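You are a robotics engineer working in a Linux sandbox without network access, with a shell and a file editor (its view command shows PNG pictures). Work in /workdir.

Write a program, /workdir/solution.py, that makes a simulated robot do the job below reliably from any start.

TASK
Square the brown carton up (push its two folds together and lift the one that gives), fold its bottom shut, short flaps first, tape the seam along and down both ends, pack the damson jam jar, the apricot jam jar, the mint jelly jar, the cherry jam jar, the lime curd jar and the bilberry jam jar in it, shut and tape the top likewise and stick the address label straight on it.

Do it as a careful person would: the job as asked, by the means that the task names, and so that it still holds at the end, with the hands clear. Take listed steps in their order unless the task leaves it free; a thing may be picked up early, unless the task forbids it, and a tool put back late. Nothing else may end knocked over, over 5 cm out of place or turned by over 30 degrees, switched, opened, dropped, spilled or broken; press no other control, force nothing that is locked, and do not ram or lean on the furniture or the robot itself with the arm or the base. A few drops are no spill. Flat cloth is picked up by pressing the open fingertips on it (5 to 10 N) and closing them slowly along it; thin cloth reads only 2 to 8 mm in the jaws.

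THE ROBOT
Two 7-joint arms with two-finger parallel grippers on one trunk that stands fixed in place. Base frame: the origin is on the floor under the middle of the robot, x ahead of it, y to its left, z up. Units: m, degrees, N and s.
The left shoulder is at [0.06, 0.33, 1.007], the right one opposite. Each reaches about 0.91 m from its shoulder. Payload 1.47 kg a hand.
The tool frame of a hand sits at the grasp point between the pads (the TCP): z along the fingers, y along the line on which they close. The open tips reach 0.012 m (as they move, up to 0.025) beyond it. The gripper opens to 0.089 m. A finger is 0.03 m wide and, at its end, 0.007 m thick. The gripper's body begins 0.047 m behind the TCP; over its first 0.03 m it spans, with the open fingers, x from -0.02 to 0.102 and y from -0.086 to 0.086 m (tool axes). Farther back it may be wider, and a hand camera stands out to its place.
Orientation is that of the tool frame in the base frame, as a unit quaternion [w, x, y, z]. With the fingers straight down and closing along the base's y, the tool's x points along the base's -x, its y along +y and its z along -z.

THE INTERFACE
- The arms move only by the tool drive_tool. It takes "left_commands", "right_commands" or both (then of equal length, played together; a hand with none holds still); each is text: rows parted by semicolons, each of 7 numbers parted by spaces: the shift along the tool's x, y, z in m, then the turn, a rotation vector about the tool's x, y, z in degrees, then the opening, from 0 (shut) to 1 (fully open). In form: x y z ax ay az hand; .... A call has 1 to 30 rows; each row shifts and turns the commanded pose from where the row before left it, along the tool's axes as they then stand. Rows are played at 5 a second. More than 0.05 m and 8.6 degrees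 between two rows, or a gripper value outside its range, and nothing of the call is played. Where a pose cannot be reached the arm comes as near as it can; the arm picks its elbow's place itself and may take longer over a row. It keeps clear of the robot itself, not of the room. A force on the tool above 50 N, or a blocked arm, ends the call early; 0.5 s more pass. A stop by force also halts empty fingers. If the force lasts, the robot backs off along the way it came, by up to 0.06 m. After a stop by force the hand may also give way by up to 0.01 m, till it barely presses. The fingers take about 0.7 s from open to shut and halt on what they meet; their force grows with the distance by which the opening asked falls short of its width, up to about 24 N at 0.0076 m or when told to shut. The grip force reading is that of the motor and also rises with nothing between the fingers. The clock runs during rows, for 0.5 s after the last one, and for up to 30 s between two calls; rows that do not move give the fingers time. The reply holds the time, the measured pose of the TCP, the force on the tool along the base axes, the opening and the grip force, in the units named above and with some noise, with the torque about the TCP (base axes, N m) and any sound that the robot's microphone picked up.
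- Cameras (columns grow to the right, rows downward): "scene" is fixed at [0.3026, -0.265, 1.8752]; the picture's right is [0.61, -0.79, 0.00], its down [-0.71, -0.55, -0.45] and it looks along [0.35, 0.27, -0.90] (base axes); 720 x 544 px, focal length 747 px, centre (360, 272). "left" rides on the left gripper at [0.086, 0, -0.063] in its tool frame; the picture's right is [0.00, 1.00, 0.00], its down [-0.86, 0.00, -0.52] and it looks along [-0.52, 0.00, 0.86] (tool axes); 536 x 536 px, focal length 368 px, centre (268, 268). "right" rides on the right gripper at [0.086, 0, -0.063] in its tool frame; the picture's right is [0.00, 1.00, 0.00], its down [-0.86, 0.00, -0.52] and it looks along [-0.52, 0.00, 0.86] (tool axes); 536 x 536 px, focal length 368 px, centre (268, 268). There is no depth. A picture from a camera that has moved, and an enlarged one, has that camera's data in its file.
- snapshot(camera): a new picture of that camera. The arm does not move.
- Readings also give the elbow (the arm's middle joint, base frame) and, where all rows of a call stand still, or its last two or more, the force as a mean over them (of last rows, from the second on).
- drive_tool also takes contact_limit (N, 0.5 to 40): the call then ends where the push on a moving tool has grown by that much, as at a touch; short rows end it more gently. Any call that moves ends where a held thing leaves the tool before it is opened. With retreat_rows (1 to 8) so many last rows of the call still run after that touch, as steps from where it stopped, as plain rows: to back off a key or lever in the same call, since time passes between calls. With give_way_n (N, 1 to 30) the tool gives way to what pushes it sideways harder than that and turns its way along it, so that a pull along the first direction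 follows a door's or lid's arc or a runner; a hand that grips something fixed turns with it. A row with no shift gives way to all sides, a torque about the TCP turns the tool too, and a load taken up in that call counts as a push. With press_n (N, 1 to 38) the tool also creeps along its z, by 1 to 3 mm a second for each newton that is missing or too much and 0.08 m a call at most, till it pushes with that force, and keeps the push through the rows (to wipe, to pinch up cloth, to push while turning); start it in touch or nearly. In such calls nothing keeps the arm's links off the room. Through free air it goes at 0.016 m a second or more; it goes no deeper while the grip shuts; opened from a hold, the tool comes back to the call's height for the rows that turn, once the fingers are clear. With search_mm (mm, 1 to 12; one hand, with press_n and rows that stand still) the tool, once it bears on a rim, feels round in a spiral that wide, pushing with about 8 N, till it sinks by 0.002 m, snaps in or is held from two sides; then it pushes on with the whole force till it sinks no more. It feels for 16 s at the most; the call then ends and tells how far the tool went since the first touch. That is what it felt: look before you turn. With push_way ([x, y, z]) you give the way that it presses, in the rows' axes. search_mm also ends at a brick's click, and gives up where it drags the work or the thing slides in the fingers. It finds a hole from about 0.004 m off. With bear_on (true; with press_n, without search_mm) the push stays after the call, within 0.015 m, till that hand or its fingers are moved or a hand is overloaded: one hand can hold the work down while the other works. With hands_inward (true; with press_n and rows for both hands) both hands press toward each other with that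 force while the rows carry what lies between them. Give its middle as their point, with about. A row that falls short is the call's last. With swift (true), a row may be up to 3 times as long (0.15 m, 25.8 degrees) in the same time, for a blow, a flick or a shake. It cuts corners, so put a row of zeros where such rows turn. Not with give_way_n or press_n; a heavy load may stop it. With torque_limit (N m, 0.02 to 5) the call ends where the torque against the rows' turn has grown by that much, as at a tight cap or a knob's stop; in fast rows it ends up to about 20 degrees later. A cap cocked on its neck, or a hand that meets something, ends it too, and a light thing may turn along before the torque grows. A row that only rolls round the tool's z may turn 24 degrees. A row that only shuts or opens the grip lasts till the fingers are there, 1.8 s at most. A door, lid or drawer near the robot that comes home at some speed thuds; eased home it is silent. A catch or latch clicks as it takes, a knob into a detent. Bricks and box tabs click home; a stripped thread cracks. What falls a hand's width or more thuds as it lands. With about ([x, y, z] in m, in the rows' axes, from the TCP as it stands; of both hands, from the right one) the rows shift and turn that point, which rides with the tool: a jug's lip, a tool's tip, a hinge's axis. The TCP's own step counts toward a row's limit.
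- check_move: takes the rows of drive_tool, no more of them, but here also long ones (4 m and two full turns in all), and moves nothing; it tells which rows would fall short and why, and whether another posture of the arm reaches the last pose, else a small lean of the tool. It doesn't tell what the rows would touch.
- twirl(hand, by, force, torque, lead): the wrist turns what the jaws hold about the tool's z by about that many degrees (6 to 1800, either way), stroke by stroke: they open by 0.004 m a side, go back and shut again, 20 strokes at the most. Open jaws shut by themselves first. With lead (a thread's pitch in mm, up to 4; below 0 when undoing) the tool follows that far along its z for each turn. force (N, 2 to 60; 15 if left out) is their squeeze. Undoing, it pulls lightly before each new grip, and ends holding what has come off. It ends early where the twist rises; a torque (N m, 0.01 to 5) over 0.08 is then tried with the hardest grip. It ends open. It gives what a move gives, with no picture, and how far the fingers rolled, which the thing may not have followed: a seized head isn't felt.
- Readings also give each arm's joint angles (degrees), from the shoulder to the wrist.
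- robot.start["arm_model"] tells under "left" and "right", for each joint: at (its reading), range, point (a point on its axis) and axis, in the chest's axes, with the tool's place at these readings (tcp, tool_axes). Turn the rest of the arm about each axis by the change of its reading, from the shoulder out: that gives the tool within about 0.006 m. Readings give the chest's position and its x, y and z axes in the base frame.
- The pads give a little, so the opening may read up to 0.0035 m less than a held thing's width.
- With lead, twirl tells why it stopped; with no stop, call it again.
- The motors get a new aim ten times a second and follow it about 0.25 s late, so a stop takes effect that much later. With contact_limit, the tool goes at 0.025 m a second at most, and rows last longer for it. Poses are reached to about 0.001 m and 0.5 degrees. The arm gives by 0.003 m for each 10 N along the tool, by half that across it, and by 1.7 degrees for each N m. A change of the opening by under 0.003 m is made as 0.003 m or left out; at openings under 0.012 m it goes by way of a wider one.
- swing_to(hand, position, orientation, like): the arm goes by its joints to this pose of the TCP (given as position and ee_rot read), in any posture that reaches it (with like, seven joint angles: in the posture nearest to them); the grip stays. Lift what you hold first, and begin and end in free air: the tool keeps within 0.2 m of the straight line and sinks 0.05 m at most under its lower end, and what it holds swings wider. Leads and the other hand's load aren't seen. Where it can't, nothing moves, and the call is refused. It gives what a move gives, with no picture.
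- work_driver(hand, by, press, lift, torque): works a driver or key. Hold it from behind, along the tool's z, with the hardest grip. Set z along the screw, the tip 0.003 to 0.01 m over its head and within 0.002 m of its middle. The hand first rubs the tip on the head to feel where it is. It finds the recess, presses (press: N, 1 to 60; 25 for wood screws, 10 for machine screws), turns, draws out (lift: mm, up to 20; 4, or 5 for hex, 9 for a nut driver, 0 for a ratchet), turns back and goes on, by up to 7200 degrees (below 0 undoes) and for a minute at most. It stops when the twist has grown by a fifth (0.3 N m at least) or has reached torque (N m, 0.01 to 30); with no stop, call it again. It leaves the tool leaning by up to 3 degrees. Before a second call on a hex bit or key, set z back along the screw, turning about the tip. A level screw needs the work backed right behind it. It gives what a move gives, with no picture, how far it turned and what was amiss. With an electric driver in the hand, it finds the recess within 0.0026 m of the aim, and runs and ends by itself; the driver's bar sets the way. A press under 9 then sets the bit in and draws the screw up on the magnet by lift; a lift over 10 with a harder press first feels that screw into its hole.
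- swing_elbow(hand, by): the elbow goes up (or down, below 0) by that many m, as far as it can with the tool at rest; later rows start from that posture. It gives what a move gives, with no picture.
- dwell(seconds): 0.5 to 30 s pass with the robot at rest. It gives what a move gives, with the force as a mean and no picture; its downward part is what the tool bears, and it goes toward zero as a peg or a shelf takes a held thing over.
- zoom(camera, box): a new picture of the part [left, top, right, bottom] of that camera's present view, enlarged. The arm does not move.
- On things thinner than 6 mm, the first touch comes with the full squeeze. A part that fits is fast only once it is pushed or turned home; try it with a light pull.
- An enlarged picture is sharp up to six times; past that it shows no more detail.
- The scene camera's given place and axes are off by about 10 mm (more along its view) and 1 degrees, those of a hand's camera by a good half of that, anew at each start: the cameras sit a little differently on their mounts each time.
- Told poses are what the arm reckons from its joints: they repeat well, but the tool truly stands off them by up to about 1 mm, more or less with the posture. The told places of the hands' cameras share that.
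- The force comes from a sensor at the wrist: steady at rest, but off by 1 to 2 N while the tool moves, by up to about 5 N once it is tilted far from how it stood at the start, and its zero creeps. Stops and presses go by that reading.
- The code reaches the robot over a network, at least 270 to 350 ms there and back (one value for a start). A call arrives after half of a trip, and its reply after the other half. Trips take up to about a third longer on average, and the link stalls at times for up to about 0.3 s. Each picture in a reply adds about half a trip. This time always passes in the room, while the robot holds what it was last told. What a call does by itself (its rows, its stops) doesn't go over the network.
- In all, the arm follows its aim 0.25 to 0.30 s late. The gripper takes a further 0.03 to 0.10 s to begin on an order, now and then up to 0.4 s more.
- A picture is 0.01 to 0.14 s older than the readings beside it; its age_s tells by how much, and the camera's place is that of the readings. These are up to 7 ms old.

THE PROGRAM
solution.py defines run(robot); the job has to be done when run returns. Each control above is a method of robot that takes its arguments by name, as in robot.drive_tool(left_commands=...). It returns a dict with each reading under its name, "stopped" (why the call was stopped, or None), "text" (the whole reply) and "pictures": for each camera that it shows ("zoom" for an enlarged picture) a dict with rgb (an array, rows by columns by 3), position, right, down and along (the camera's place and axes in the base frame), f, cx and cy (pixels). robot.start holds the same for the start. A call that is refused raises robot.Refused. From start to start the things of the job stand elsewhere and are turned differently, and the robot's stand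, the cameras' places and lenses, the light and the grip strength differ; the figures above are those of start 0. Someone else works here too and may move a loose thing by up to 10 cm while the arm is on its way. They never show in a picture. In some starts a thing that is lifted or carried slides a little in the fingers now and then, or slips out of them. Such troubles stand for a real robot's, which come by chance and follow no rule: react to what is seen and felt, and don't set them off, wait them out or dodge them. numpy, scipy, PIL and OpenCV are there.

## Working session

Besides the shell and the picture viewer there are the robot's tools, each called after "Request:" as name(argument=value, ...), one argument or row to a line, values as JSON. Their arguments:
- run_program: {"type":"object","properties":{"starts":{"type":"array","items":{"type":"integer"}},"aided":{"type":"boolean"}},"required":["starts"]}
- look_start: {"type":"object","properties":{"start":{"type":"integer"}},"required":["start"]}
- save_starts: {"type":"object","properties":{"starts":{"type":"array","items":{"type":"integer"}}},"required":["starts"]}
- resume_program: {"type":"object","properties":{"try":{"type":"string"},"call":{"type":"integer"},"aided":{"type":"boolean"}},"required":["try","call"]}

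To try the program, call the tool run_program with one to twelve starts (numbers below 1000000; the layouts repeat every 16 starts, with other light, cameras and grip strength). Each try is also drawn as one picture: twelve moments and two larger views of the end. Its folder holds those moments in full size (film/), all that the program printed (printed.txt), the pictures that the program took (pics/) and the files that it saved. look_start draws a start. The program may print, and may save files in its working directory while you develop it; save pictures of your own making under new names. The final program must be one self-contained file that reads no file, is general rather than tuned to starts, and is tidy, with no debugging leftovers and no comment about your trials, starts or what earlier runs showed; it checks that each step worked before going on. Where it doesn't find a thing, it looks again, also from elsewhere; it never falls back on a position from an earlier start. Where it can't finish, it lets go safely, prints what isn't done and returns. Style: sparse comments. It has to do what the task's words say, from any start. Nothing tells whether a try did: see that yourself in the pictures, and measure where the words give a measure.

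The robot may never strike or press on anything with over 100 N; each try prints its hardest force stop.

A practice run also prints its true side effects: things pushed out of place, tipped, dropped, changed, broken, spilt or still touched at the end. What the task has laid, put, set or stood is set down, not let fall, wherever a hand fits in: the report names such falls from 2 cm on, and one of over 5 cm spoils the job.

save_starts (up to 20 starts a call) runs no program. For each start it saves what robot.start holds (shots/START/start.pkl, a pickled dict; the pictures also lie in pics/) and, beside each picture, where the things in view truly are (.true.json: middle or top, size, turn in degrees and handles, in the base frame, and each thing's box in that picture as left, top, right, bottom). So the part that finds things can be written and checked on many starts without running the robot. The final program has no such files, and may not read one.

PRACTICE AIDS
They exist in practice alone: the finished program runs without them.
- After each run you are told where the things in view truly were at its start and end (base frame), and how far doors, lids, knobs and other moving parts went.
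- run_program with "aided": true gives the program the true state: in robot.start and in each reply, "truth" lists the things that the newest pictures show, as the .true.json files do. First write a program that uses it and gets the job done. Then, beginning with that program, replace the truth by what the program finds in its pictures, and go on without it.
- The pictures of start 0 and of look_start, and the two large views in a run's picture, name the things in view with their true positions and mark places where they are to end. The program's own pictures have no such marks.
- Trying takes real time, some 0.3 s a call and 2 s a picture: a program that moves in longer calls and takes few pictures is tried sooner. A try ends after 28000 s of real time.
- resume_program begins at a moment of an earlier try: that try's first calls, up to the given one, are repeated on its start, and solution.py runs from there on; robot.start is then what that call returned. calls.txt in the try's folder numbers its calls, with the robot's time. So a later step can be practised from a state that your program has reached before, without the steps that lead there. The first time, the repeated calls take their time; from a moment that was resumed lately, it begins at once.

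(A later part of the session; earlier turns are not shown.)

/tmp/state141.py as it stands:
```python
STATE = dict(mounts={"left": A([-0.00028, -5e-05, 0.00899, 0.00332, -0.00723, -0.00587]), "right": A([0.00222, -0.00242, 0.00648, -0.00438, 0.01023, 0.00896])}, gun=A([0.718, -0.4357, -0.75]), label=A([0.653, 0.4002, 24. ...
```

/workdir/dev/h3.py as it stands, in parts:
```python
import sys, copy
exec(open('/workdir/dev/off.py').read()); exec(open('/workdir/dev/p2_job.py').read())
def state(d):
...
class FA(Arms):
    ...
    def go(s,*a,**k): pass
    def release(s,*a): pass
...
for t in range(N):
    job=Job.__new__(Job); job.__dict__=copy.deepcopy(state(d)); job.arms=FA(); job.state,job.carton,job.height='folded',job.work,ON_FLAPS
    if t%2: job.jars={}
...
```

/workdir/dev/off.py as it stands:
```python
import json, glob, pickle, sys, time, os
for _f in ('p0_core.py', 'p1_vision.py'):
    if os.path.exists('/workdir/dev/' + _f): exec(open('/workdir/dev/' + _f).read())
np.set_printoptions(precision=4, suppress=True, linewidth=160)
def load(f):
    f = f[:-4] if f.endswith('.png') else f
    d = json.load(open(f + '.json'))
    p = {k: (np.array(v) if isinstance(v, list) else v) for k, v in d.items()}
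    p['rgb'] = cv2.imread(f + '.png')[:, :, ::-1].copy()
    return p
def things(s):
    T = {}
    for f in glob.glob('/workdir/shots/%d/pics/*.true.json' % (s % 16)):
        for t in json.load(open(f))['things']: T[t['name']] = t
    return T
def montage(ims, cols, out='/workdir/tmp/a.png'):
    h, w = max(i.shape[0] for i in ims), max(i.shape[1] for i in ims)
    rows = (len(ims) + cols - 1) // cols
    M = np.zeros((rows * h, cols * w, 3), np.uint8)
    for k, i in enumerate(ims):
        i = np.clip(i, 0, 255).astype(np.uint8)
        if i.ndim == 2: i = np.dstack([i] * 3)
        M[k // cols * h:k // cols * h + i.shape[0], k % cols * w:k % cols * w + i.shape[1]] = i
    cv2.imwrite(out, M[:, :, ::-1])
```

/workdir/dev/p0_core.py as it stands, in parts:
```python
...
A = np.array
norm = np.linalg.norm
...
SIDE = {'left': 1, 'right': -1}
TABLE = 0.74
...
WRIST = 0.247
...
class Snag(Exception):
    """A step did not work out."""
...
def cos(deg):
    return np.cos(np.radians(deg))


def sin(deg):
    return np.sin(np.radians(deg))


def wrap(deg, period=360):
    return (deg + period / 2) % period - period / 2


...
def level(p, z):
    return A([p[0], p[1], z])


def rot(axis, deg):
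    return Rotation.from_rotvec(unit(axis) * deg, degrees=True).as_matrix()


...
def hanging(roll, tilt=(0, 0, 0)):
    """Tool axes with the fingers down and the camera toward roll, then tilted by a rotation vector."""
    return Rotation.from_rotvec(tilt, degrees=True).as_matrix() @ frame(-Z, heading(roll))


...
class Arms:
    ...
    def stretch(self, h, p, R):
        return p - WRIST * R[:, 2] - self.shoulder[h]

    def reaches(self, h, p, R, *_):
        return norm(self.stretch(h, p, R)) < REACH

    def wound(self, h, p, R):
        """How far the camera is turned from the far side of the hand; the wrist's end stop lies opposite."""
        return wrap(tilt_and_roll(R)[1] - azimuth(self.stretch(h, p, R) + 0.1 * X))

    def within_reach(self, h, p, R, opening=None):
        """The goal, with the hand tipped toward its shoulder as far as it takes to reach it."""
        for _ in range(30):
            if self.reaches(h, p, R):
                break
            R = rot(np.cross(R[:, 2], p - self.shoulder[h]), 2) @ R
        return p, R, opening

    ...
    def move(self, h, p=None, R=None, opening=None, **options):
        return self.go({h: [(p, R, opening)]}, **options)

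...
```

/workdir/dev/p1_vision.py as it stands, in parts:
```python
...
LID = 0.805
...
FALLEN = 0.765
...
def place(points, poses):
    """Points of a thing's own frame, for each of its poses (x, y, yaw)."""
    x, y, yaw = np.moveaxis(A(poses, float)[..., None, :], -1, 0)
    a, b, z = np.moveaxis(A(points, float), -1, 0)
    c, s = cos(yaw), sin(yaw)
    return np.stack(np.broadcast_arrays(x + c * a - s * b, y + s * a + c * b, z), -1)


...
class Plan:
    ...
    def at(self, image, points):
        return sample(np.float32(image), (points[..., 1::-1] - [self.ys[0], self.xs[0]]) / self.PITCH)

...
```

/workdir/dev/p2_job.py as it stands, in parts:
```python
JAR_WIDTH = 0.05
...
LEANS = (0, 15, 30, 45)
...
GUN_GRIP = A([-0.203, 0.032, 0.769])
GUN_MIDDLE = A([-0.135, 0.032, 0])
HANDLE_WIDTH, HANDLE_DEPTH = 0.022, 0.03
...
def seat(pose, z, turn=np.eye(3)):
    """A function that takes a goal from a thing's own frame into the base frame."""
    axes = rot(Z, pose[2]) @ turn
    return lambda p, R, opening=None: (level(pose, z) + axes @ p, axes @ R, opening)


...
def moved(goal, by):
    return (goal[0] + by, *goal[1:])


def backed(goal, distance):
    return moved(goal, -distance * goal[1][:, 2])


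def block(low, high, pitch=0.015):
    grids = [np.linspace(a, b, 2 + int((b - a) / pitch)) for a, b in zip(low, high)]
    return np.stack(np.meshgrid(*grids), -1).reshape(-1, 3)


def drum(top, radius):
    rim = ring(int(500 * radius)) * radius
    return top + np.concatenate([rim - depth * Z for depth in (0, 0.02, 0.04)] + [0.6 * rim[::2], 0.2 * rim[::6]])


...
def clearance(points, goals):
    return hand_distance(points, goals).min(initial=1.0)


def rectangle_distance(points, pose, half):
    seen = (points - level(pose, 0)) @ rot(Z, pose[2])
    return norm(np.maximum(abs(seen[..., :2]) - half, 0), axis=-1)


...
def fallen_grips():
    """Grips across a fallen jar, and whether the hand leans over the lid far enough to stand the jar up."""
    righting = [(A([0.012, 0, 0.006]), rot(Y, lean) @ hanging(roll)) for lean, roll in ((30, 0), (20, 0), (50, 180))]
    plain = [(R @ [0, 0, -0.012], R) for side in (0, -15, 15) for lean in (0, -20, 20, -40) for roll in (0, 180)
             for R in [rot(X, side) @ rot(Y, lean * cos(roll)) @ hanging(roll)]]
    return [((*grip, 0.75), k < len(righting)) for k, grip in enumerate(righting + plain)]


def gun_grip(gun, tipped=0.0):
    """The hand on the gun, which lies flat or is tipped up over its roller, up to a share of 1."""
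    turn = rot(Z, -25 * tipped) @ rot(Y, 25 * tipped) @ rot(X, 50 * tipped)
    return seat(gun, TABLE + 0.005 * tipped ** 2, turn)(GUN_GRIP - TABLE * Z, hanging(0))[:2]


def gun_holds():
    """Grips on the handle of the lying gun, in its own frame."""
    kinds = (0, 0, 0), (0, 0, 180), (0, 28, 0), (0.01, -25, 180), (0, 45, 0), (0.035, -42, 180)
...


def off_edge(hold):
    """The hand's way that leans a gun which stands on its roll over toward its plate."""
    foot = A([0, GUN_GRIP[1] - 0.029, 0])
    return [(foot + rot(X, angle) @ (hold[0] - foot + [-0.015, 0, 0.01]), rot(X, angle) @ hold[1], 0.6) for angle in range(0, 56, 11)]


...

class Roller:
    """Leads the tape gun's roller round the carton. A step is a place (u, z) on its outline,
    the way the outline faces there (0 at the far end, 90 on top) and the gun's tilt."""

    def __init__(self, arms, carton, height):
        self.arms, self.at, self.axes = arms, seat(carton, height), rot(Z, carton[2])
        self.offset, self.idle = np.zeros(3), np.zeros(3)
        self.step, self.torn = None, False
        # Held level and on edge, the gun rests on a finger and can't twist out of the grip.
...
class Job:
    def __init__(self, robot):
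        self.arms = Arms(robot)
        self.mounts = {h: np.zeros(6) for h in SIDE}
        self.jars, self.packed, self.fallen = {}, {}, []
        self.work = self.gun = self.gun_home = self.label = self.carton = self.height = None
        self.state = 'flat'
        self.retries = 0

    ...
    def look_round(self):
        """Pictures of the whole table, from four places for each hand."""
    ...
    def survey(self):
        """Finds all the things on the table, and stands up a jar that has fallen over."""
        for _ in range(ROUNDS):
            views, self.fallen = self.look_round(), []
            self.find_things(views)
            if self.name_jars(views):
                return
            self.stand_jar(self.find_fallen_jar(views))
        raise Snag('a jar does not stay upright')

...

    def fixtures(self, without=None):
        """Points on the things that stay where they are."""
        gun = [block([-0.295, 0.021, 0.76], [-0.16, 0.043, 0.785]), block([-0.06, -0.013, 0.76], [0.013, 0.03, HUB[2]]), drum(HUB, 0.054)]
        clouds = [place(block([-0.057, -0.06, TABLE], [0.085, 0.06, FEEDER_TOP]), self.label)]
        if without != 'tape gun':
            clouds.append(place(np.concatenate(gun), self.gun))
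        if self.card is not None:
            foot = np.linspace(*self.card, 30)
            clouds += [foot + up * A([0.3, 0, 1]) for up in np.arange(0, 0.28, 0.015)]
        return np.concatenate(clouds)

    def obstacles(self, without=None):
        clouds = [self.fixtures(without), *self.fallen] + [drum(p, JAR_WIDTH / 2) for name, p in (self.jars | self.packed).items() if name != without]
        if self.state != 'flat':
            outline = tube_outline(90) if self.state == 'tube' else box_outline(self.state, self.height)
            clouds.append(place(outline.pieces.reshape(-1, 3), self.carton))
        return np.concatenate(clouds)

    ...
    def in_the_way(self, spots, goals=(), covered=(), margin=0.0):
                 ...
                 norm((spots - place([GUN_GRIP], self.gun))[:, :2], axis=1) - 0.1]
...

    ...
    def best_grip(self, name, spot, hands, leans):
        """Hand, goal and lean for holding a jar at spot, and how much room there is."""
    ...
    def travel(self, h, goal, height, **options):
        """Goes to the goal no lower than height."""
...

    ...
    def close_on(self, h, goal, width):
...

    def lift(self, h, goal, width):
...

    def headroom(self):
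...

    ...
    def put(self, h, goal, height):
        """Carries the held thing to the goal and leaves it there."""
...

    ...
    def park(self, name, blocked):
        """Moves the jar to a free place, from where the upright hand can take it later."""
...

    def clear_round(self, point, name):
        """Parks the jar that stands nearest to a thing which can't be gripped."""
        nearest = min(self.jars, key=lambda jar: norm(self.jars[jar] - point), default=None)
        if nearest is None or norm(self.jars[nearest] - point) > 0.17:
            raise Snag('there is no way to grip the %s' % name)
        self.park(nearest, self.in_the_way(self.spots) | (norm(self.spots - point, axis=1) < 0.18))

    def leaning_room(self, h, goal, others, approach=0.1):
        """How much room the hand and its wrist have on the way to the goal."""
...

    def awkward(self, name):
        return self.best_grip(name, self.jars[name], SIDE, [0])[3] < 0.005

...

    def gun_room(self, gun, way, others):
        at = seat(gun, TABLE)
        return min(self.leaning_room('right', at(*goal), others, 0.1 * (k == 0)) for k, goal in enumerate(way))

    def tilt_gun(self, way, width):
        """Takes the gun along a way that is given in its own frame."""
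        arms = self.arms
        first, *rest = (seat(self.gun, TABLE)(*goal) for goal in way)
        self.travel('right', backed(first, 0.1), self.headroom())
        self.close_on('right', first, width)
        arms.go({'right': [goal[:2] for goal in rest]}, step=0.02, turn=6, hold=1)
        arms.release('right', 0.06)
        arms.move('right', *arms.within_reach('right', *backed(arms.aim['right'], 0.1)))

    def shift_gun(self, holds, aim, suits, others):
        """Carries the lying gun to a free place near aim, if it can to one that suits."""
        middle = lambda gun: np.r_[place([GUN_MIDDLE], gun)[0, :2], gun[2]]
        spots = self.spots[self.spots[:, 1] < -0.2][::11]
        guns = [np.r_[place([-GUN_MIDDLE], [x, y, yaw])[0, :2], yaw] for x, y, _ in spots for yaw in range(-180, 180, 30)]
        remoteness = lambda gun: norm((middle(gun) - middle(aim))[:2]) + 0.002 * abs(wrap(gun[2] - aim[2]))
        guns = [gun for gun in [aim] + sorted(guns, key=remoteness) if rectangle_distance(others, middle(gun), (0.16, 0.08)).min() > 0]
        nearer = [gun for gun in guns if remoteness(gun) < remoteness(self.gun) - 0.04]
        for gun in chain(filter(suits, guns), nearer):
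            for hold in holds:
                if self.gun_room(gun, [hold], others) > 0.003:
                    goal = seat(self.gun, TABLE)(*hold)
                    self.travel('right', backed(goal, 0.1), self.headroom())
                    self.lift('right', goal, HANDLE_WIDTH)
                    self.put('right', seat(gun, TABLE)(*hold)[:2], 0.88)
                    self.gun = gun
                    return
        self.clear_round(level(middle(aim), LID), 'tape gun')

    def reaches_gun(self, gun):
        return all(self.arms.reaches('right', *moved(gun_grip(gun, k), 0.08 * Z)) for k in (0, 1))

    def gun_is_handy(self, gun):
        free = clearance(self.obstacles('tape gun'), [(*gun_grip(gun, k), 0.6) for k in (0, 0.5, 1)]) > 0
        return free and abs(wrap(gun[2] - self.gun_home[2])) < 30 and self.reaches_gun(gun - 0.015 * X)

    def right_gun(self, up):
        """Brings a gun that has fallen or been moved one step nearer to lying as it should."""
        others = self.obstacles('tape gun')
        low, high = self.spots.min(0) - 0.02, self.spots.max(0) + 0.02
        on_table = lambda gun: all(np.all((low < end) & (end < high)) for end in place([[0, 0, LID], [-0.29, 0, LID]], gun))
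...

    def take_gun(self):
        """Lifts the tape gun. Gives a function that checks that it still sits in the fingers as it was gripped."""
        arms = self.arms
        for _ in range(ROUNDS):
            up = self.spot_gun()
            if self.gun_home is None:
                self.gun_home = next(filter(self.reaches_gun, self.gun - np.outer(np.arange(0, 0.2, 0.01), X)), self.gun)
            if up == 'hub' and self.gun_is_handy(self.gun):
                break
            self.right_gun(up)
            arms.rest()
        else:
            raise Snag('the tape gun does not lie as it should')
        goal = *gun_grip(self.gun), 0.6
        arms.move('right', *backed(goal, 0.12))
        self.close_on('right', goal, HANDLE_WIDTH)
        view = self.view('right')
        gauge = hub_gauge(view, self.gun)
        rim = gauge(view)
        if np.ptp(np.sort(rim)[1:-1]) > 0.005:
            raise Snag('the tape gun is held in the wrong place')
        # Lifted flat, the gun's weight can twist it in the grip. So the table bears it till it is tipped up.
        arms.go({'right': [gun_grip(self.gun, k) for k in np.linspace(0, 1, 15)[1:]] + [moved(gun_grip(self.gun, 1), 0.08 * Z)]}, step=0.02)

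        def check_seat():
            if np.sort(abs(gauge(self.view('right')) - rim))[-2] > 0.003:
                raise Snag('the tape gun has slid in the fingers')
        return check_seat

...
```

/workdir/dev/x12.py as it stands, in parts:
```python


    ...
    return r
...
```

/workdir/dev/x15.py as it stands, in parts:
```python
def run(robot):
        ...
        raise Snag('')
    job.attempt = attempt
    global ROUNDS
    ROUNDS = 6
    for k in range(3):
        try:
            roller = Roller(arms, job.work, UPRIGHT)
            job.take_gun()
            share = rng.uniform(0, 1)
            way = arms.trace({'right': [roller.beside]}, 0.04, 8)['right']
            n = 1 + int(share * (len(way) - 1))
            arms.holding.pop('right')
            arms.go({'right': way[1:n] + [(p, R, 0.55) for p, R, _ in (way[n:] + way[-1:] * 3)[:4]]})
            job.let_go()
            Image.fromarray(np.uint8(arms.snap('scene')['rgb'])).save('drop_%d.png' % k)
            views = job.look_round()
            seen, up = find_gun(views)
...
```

View /tmp/s.png

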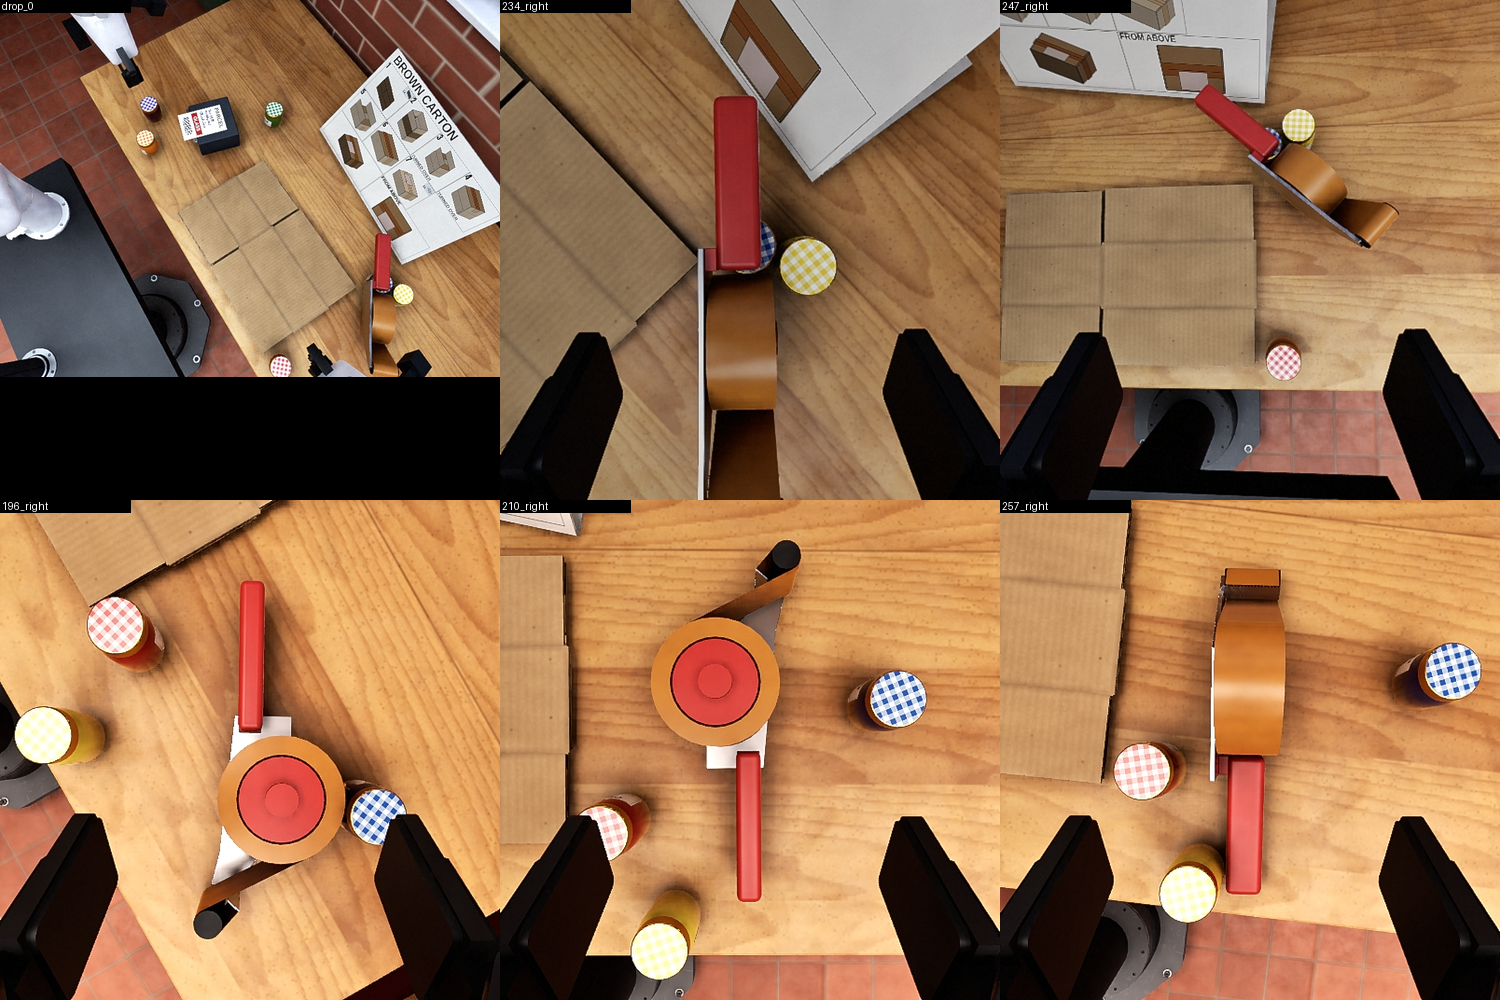

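```bash
cd /workdir/dev; cp p2_job.py p2_job.v11a; python3 - <<'EOF'
s=open('p2_job.py').read()
def rep(a,b):
    global s
    assert s.count(a)==1,(s.count(a),a)
    s=s.replace(a,b)
a=s.index('def off_edge'); b=s.index('class Roller')
s=s[:a]+'''def off_edge(hold, side):
    """The hand's way that leans the gun from its edge toward a side."""
    foot = A([0, GUN_GRIP[1] + 0.029 * side, 0])
    turns = [rot(X, -side * angle) for angle in range(0, 56, 11)]
    return [(foot + turn @ (hold[0] - foot + [-0.015, 0, 0.01]), turn @ hold[1], 0.6) for turn in turns]


def end_over_end():
    """The hand's way that raises the gun's tail over its nose and lowers it on the other side, where the handle pivots in the fingers."""
    tail, length, half = -0.272, 0.2845, 0.029
    way = []
    for angle in range(0, 181, 12):
        lean = np.interp(angle, [0, 120, 180], [20, -100, 0])
        height = length * sin(angle) + half * abs(cos(angle)) + np.interp(angle, [36, 60], [0, 0.008])
        along = tail - length * cos(max(90, angle)) + half * (1 - sin(max(90, angle)))
        way.append((A([along, GUN_GRIP[1], height]), rot(Y, -lean) @ hanging(180), 0.5))
    return way


def on_gun(gun, way):
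    return [seat(gun, TABLE)(*goal) for goal in way]


def gun_middle(gun):
    return np.r_[place([GUN_MIDDLE], gun)[0, :2], gun[2]]


def gun_fits(gun, others):
    return rectangle_distance(others, gun_middle(gun), (0.165, 0.09)).min() > 0


'''+s[b:]
rep("self.jars, self.packed, self.fallen = {}, {}, []","self.jars, self.packed, self.fallen = {}, {}, {}")
rep("views, self.fallen = self.look_round(), []","views, self.fallen = self.look_round(), {}")
rep("def fixtures(self, without=None):","def fixtures(self, *without):")
rep("if without != 'tape gun':","if 'tape gun' not in without:")
rep('''    def obstacles(self, without=None):
        clouds = [self.fixtures(without), *self.fallen] + [drum(p, JAR_WIDTH / 2) for name, p in (self.jars | self.packed).items() if name != without]
''','''    def obstacles(self, *without):
        jars = {name: drum(p, JAR_WIDTH / 2) for name, p in (self.jars | self.packed).items()} | self.fallen
        clouds = [self.fixtures(*without)] + [cloud for name, cloud in jars.items() if name not in without]
''')
a=s.index('    def clear_round'); b=s.index('    def awkward')
s=s[:a]+'''    def leaning_room(self, h, way, others):
        """How much room the hand and its wrist have as they come to a way and follow it."""
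        arms, goals = self.arms, [backed(way[0], 0.1), backed(way[0], 0.05), *way]
        cramped = any(norm(arms.stretch(h, p, R)) < 0.27 or abs(arms.wound(h, p, R)) > 135 for p, R, _ in way)
        if cramped or not all(arms.reaches(h, *goal) for goal in goals):
            return -1
        return min(clearance(others, goals), *(norm(others - p + WRIST * R[:, 2], axis=1).min() - 0.08 for p, R, _ in way))

    def clear_way(self, ways, name):
        """Parks a jar that bars one of the hands' ways to the named thing."""
        fixed = self.obstacles(name, *self.jars)
        for h, way in ways:
            rooms = {jar: self.leaning_room(h, way, drum(p, JAR_WIDTH / 2)) for jar, p in self.jars.items()}
            for jar in sorted(rooms, key=rooms.get) * (self.leaning_room(h, way, fixed) > 0.001):
                if rooms[jar] < 0.03 and self.best_grip(jar, self.jars[jar], SIDE, LEANS)[3] > 0.002:
                    return self.park(jar, self.in_the_way(self.spots, [backed(goal, d) for goal in way for d in (0, 0.1)], margin=0.04))
        raise Snag('there is no way to grip the %s' % name)

    def stand_jar(self, jar):
        """Stands a fallen jar up. If the hand has no room to lean over its lid, it lays it where there is."""
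        others, grips, lying = self.obstacles(), fallen_grips(), seat(jar, FALLEN)
        choices = [(self.leaning_room(h, [lying(*grip)], others), h, grip, rights) for h in SIDE for grip, rights in grips]
        room, h, grip, rights = max(choices, key=lambda c: (min(c[0], 0.006), c[3], SIDE[c[1]] * jar[1] > 0, min(c[0], 0.012)))
        if room < 0.001:
            self.fallen = {'fallen jar': place(block([-0.032, -0.022, FALLEN], [0.032, 0.022, FALLEN + 0.022]), jar)}
            return self.clear_way([(h, [lying(*grip)]) for _, h, grip, _ in choices], 'fallen jar')
        inside = np.minimum(self.spots - self.spots.min(0), self.spots.max(0) - self.spots)[:, :2].min(1) > 0.03
        merit = np.minimum(KDTree(others[:, :2]).query(self.spots[:, :2])[0], 0.1) - 0.08 * norm(self.spots - level(jar, LID), axis=1)
        height, turn, needs = (LID - 0.0325, rot(Y, -90), [grip]) if rights else (FALLEN, np.eye(3), [grip, grips[0][0]])
        for spot in self.spots[np.argsort(0.04 * self.in_the_way(self.spots) - inside - merit)[:2000:7]]:
            seats = [seat([*spot[:2], yaw], height, turn) for yaw in range(0, 360, 30)]
            goals = [at(*grip) for at in seats if all(self.leaning_room(h, [at(*need)], others) > 0.012 for need in needs)]
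            if goals:
                self.travel(h, backed(lying(*grip), 0.1), self.headroom())
                self.lift(h, lying(*grip), JAR_WIDTH)
                # Pointing straight away from the shoulder, a low hand would have to flip its wrist.
                return self.put(h, min(goals, key=lambda g: abs(abs(self.arms.wound(h, *g[:2])) - 60 * rights)), self.headroom())
        raise Snag('there is no free place for the fallen jar')

'''+s[b:]
a=s.index('    def gun_room(self'); b=s.index('    def take_gun(self')
s=s[:a]+'''    def tilt_gun(self, way, width):
        arms = self.arms
        first, *rest = on_gun(self.gun, way)
        self.travel('right', backed(first, 0.1), self.headroom())
        self.close_on('right', first, width)
        arms.go({'right': [goal[:2] for goal in rest]}, step=0.02, turn=6, hold=1)
        arms.release('right', 0.06)
        arms.move('right', *arms.within_reach('right', *backed(arms.aim['right'], 0.1)))

    def shift_gun(self, ways, aim, suits, others):
        """Carries the lying gun to a free place that suits, or else nearer to aim. Tells whether there is one."""
        remoteness = lambda gun: norm((gun_middle(gun) - gun_middle(aim))[:2]) + 0.002 * abs(wrap(gun[2] - aim[2]))
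        spots = self.spots[self.spots[:, 1] < -0.2][::11]
        guns = [np.r_[place([-GUN_MIDDLE], [x, y, yaw])[0, :2], yaw] for x, y, _ in spots for yaw in range(-180, 180, 30)]
        guns = [gun for gun in [aim] + sorted(guns, key=remoteness) if gun_fits(gun, others)]
        nearer = [gun for gun in guns if remoteness(gun) < remoteness(self.gun) - 0.04]
        for gun in chain(filter(suits, guns), nearer):
            for way in ways:
                if self.leaning_room('right', on_gun(gun, way), others) > 0.003:
                    goal = on_gun(self.gun, way)[0]
                    self.travel('right', backed(goal, 0.1), self.headroom())
                    self.lift('right', goal, HANDLE_WIDTH)
                    self.put('right', on_gun(gun, way)[0][:2], 0.88)
                    self.gun = gun
                    return True
        return False

    def reaches_gun(self, gun):
        return all(self.arms.reaches('right', *moved(gun_grip(gun, k), 0.08 * Z)) for k in (0, 1))

    def gun_is_handy(self, gun):
        free = clearance(self.obstacles('tape gun'), [(*gun_grip(gun, k), 0.6) for k in (0, 0.5, 1)]) > 0
        return free and abs(wrap(gun[2] - self.gun_home[2])) < 30 and self.reaches_gun(gun - 0.015 * X)

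    def right_gun(self, up):
        """Brings a gun that has fallen or been moved one step nearer to lying as it should."""
        others = self.obstacles('tape gun')
        room = lambda gun, way: self.leaning_room('right', on_gun(gun, way), others)
        low, high = self.spots.min(0) - 0.02, self.spots.max(0) + 0.02
        on_table = lambda gun: all(np.all((low < end) & (end < high)) for end in place([[0, 0, LID], [-0.29, 0, LID]], gun))
        turnable = lambda gun, least=0.015: on_table(gun) and room(gun, end_over_end()[::3]) > least
        ways = [off_edge(hold, side) for side in (-1, 1) for hold in gun_holds()] if up == 'edge' else [[hold] for hold in gun_holds()]
        free = [way for way in ways if room(self.gun, way) > 0.001]
        turning_place = A([0.52, -0.56, -90]) if self.gun[2] < 0 else A([0.6, -0.28, 90])
        if not free:
            self.clear_way([('right', on_gun(self.gun, way)) for way in ways], 'tape gun')
        elif up == 'edge':
            self.tilt_gun(free[0], HANDLE_DEPTH)
        elif up == 'hub':
            if not self.shift_gun(free, self.gun_home, self.gun_is_handy, others):
                raise Snag('there is no free place for the tape gun')
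        elif turnable(self.gun, 0.002):
            self.tilt_gun(end_over_end(), HANDLE_WIDTH)
            self.gun = np.r_[place([[-0.23, 0.064, 0]], self.gun)[0, :2], wrap(self.gun[2] + 180)]
        elif not self.shift_gun(free, turning_place, turnable, others):
            self.clear_way([('right', on_gun(turning_place, end_over_end()[::3]))], 'tape gun')

'''+s[b:]
open('p2_job.py','w').write(s)
s=open('h3.py').read()
rep("job.arms=FA();","job.arms=FA(); job.fallen={};")
open('h3.py','w').write(s)
EOF
for s in 140 144; do OMP_NUM_THREADS=1 timeout 80 python3 -u h3.py 077_start$s 30 > /tmp/h3_$s.txt 2>&1 & done; wait; cat /tmp/h3_140.txt /tmp/h3_144.txt| cut -c1-230
```

```text
[ 0.7685 -0.4326 -0.25  ] True {'damson jam': array([0.58, 0.28]), 'apricot jam': array([0.47, 0.28]), 'mint jelly': array([0.73, 0.32]), 'cherry jam': array([ 0.55, -0.24]), 'lime curd': array([ 0.46, -0.32]), 'bilberry jam': arr
Traceback (most recent call last):
  File "/workdir/dev/h3.py", line 48, in <module>
    job.right_gun(up); log.append(job.gun.round(2))
    ~~~~~~~~~~~~~^^^^
  File "<string>", line 845, in right_gun
  File "<string>", line 554, in clear_way
TypeError: can't multiply sequence by non-int of type 'numpy.bool'
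[ 0.8193 -0.4296  0.25  ] True {'damson jam': array([0.54, 0.4 ]), 'apricot jam': array([0.72, 0.31]), 'mint jelly': array([0.58, 0.28]), 'cherry jam': array([ 0.56, -0.49]), 'lime curd': array([ 0.67, -0.49]), 'bilberry jam': arr
0s hub [  0.62  -0.39 -79.05] [ 0.82 -0.41  0.  ] OK
1s plate [  0.56  -0.32 166.2 ] [ 0.6  -0.28 90.  ] tilt [  0.54  -0.51 -90.  ] [ 0.82 -0.43  0.25] OK
0s edge [  0.53  -0.4  -80.32] tilt [  0.53  -0.4  -80.32] [ 0.82 -0.41  0.  ] OK
0s hub [ 0.67 -0.38  5.78] OK
Traceback (most recent call last):
  File "/workdir/dev/h3.py", line 48, in <module>
    job.right_gun(up); log.append(job.gun.round(2))
    ~~~~~~~~~~~~~^^^^
  File "<string>", line 855, in right_gun
  File "<string>", line 554, in clear_way
TypeError: can't multiply sequence by non-int of type 'numpy.bool'
```

```bash
cd /workdir/dev; python3 - <<'EOF'
s=open('p2_job.py').read()
def rep(a,b):
    global s
    assert s.count(a)==1,(s.count(a),a)
    s=s.replace(a,b)
rep('''            rooms = {jar: self.leaning_room(h, way, drum(p, JAR_WIDTH / 2)) for jar, p in self.jars.items()}
            for jar in sorted(rooms, key=rooms.get) * (self.leaning_room(h, way, fixed) > 0.001):
''','''            if self.leaning_room(h, way, fixed) < 0.001:
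                continue
            rooms = {jar: self.leaning_room(h, way, drum(p, JAR_WIDTH / 2)) for jar, p in self.jars.items()}
            for jar in sorted(rooms, key=rooms.get):
''')
open('p2_job.py','w').write(s)
EOF
for s in 140 144; do OMP_NUM_THREADS=1 timeout 80 python3 -u h3.py 077_start$s 30 > /tmp/h3_$s.txt 2>&1 & done; wait; cat /tmp/h3_140.txt /tmp/h3_144.txt| cut -c1-230
```

```text
[ 0.7685 -0.4326 -0.25  ] True {'damson jam': array([0.58, 0.28]), 'apricot jam': array([0.47, 0.28]), 'mint jelly': array([0.73, 0.32]), 'cherry jam': array([ 0.55, -0.24]), 'lime curd': array([ 0.46, -0.32]), 'bilberry jam': arr
2s hub [  0.46  -0.35 161.51] park [  0.46  -0.35 161.51] [ 0.71 -0.3  60.  ] [ 0.77 -0.47  0.  ] OK
1s plate [  0.57  -0.25 117.97] [ 0.6  -0.28 90.  ] tilt [  0.54  -0.51 -90.  ] [ 0.77 -0.43 -0.25] OK
1s edge [  0.56  -0.32 166.2 ] tilt [  0.56  -0.32 166.2 ] [ 0.77 -0.19 60.  ] [ 0.82 -0.41  0.  ] OK
0s hub [  0.53  -0.4  -80.32] [ 0.77 -0.43 -0.25] OK
3s plate [ 0.67 -0.38  5.78] park [ 0.67 -0.38  5.78] [ 0.7  -0.16 90.  ] park [ 0.7  -0.16 90.  ] park [ 0.7  -0.16 90.  ] [ 0.7  -0.29 90.  ] park [ 0.7  -0.29 90.  ] SNAG there is no way to grip the tape gun
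0s edge [ 0.66 -0.14 99.61] tilt [ 0.66 -0.14 99.61] [ 0.77 -0.43 -0.25] OK
1s hub [   0.52   -0.32 -157.55] [ 0.64 -0.4  30.  ] [ 0.82 -0.41  0.  ] OK
1s plate [ 0.7  -0.25 33.46] [ 0.6  -0.28 90.  ] tilt [  0.54  -0.51 -90.  ] [ 0.77 -0.43 -0.25] OK
1s edge [   0.6    -0.43 -126.75] tilt [   0.6    -0.43 -126.75] [ 0.77 -0.19 60.  ] [ 0.82 -0.41  0.  ] OK
0s hub [  0.55  -0.17 103.35] [ 0.77 -0.43 -0.25] OK
1s plate [  0.66  -0.28 130.06] [ 0.62 -0.37 60.  ] tilt [   0.45   -0.54 -120.  ] [ 0.82 -0.41  0.  ] OK
0s edge [  0.49  -0.49 -81.34] tilt [  0.49  -0.49 -81.34] [ 0.77 -0.43 -0.25] OK
0s hub [   0.6    -0.43 -102.52] [ 0.82 -0.41  0.  ] OK
1s plate [  0.41  -0.34 166.92] [ 0.6  -0.28 90.  ] tilt [  0.54  -0.51 -90.  ] [ 0.77 -0.43 -0.25] OK
1s edge [   0.53   -0.26 -171.18] tilt [   0.53   -0.26 -171.18] [ 0.77 -0.19 60.  ] [ 0.82 -0.41  0.  ] OK
4s hub [  0.69  -0.22 117.66] [  0.69  -0.52 -60.  ] [ 0.77 -0.43 -0.25] OK
1s plate [ 0.62 -0.32 68.88] [ 0.62 -0.37 60.  ] tilt [   0.45   -0.54 -120.  ] [ 0.82 -0.41  0.  ] OK
2s edge [   0.43   -0.4  -177.9 ] tilt [   0.43   -0.4  -177.9 ] [  0.63  -0.3  -30.  ] OK
1s hub [   0.43   -0.35 -153.65] [ 0.64 -0.4  30.  ] [ 0.82 -0.41  0.  ] OK
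0s plate [ 0.61 -0.32 71.24] tilt [   0.47   -0.52 -108.76] [ 0.77 -0.43 -0.25] OK
0s edge [  0.77  -0.51 -28.47] tilt [  0.77  -0.51 -28.47] OK
0s hub [ 0.84 -0.29 31.15] [ 0.77 -0.43 -0.25] OK
1s plate [   0.43   -0.53 -140.5 ] [ 0.62 -0.37 60.  ] tilt [   0.45   -0.54 -120.  ] [ 0.82 -0.41  0.  ] OK
0s edge [  0.6   -0.51 -66.91] tilt [  0.6   -0.51 -66.91] [ 0.77 -0.43 -0.25] OK
1s hub [  0.57  -0.26 169.81] [ 0.77 -0.19 60.  ] [ 0.82 -0.41  0.  ] OK
1s plate [ 0.67 -0.14 93.34] [ 0.6  -0.28 90.  ] tilt [  0.54  -0.51 -90.  ] [ 0.77 -0.43 -0.25] OK
1s edge [ 0.79 -0.32 45.09] park [ 0.79 -0.32 45.09] tilt [ 0.79 -0.32 45.09] [ 0.77 -0.47  0.  ] OK
0s hub [  0.62  -0.41 -68.77] [ 0.77 -0.43 -0.25] OK
1s plate [   0.68   -0.44 -107.57] [ 0.62 -0.37 60.  ] tilt [   0.45   -0.54 -120.  ] [ 0.82 -0.41  0.  ] OK
0s edge [  0.72  -0.56 -50.48] tilt [  0.72  -0.56 -50.48] [ 0.77 -0.43 -0.25] OK
29 / 30
[ 0.8193 -0.4296  0.25  ] True {'damson jam': array([0.54, 0.4 ]), 'apricot jam': array([0.72, 0.31]), 'mint jelly': array([0.58, 0.28]), 'cherry jam': array([ 0.56, -0.49]), 'lime curd': array([ 0.67, -0.49]), 'bilberry jam': arr
0s hub [  0.62  -0.39 -79.05] [ 0.82 -0.41  0.  ] OK
1s plate [  0.56  -0.32 166.2 ] [ 0.6  -0.28 90.  ] tilt [  0.54  -0.51 -90.  ] [ 0.82 -0.43  0.25] OK
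0s edge [  0.53  -0.4  -80.32] tilt [  0.53  -0.4  -80.32] [ 0.82 -0.41  0.  ] OK
0s hub [ 0.67 -0.38  5.78] OK
1s plate [ 0.66 -0.14 99.61] [ 0.65 -0.16 90.  ] park SNAG there is no free place for the bilberry jam jar
1s edge [   0.49   -0.41 -165.75] tilt [   0.49   -0.41 -165.75] [ 0.71 -0.41 30.  ] OK
1s hub [   0.52   -0.32 -157.55] [  0.75  -0.45 -60.  ] [ 0.82 -0.41  0.  ] OK
1s plate [ 0.7  -0.25 33.46] [ 0.6  -0.28 90.  ] tilt [  0.54  -0.51 -90.  ] [ 0.82 -0.43  0.25] OK
0s edge [ 0.76 -0.35  3.42] tilt [ 0.76 -0.35  3.42] OK
1s hub [   0.6    -0.43 -126.75] [ 0.7 -0.5 30. ] OK
1s plate [   0.44   -0.41 -111.12] park [   0.44   -0.41 -111.12] SNAG there is no way to grip the tape gun
1s edge [  0.66  -0.28 130.06] tilt [  0.66  -0.28 130.06] [ 0.7 -0.5 30. ] OK
0s hub [   0.6    -0.43 -102.52] [ 0.82 -0.41  0.  ] OK
1s plate [  0.41  -0.34 166.92] [ 0.6  -0.28 90.  ] tilt [  0.54  -0.51 -90.  ] [ 0.82 -0.43  0.25] OK
2s edge [  0.52  -0.26 142.1 ] park [  0.52  -0.26 142.1 ] tilt [  0.52  -0.26 142.1 ] [  0.74  -0.54 -60.  ] [ 0.82 -0.41  0.  ] OK
1s hub [   0.53   -0.26 -171.18] [ 0.7 -0.5 30. ] OK
1s plate [  0.69  -0.22 117.66] [ 0.65 -0.16 90.  ] park SNAG there is no free place for the bilberry jam jar
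0s edge [  0.66  -0.62 -91.6 ] tilt [  0.66  -0.62 -91.6 ] [ 0.82 -0.43  0.25] OK
0s hub [  0.48  -0.17 119.26] [ 0.82 -0.41  0.  ] OK
0s plate [   0.5    -0.55 -120.78] tilt [ 0.67 -0.39 59.22] [ 0.82 -0.43  0.25] OK
0s edge [  0.59  -0.19 132.24] tilt [  0.59  -0.19 132.24] [ 0.82 -0.41  0.  ] OK
0s hub [  0.68  -0.62 -56.95] [ 0.82 -0.43  0.25] OK
1s plate [   0.43   -0.35 -153.65] [  0.54  -0.41 -90.  ] park [  0.54  -0.41 -90.  ] SNAG there is no way to grip the tape gun
0s edge [ 0.61 -0.32 71.24] tilt [ 0.61 -0.32 71.24] [ 0.82 -0.43  0.25] OK
0s hub [  0.77  -0.51 -28.47] OK
1s plate [ 0.84 -0.29 31.15] [ 0.6  -0.28 90.  ] tilt [  0.54  -0.51 -90.  ] [ 0.82 -0.43  0.25] OK
2s edge [  0.57  -0.26 169.81] park [  0.57  -0.26 169.81] tilt [  0.57  -0.26 169.81] [  0.72  -0.51 -60.  ] [ 0.82 -0.41  0.  ] OK
0s hub [ 0.67 -0.14 93.34] [ 0.82 -0.43  0.25] OK
2s plate [  0.48  -0.2  124.92] park [  0.48  -0.2  124.92] park [  0.48  -0.2  124.92] [ 0.57 -0.3  90.  ] tilt [  0.5   -0.53 -90.  ] [ 0.73 -0.65  0.  ] OK
0s edge [   0.52   -0.59 -112.38] tilt [   0.52   -0.59 -112.38] [ 0.82 -0.43  0.25] OK
26 / 30
```

```bash
cd /workdir/dev; sed -i 's/share = rng.uniform(0, 1)/share = rng.uniform(0, 0.4)/' x15.py; ./mk.sh p0_core.py p1_vision.py p2_job.py x12.py /tmp/state141.py x15.py; cp p2_job.py p2_job.v11b
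```

```text
(no output)
```

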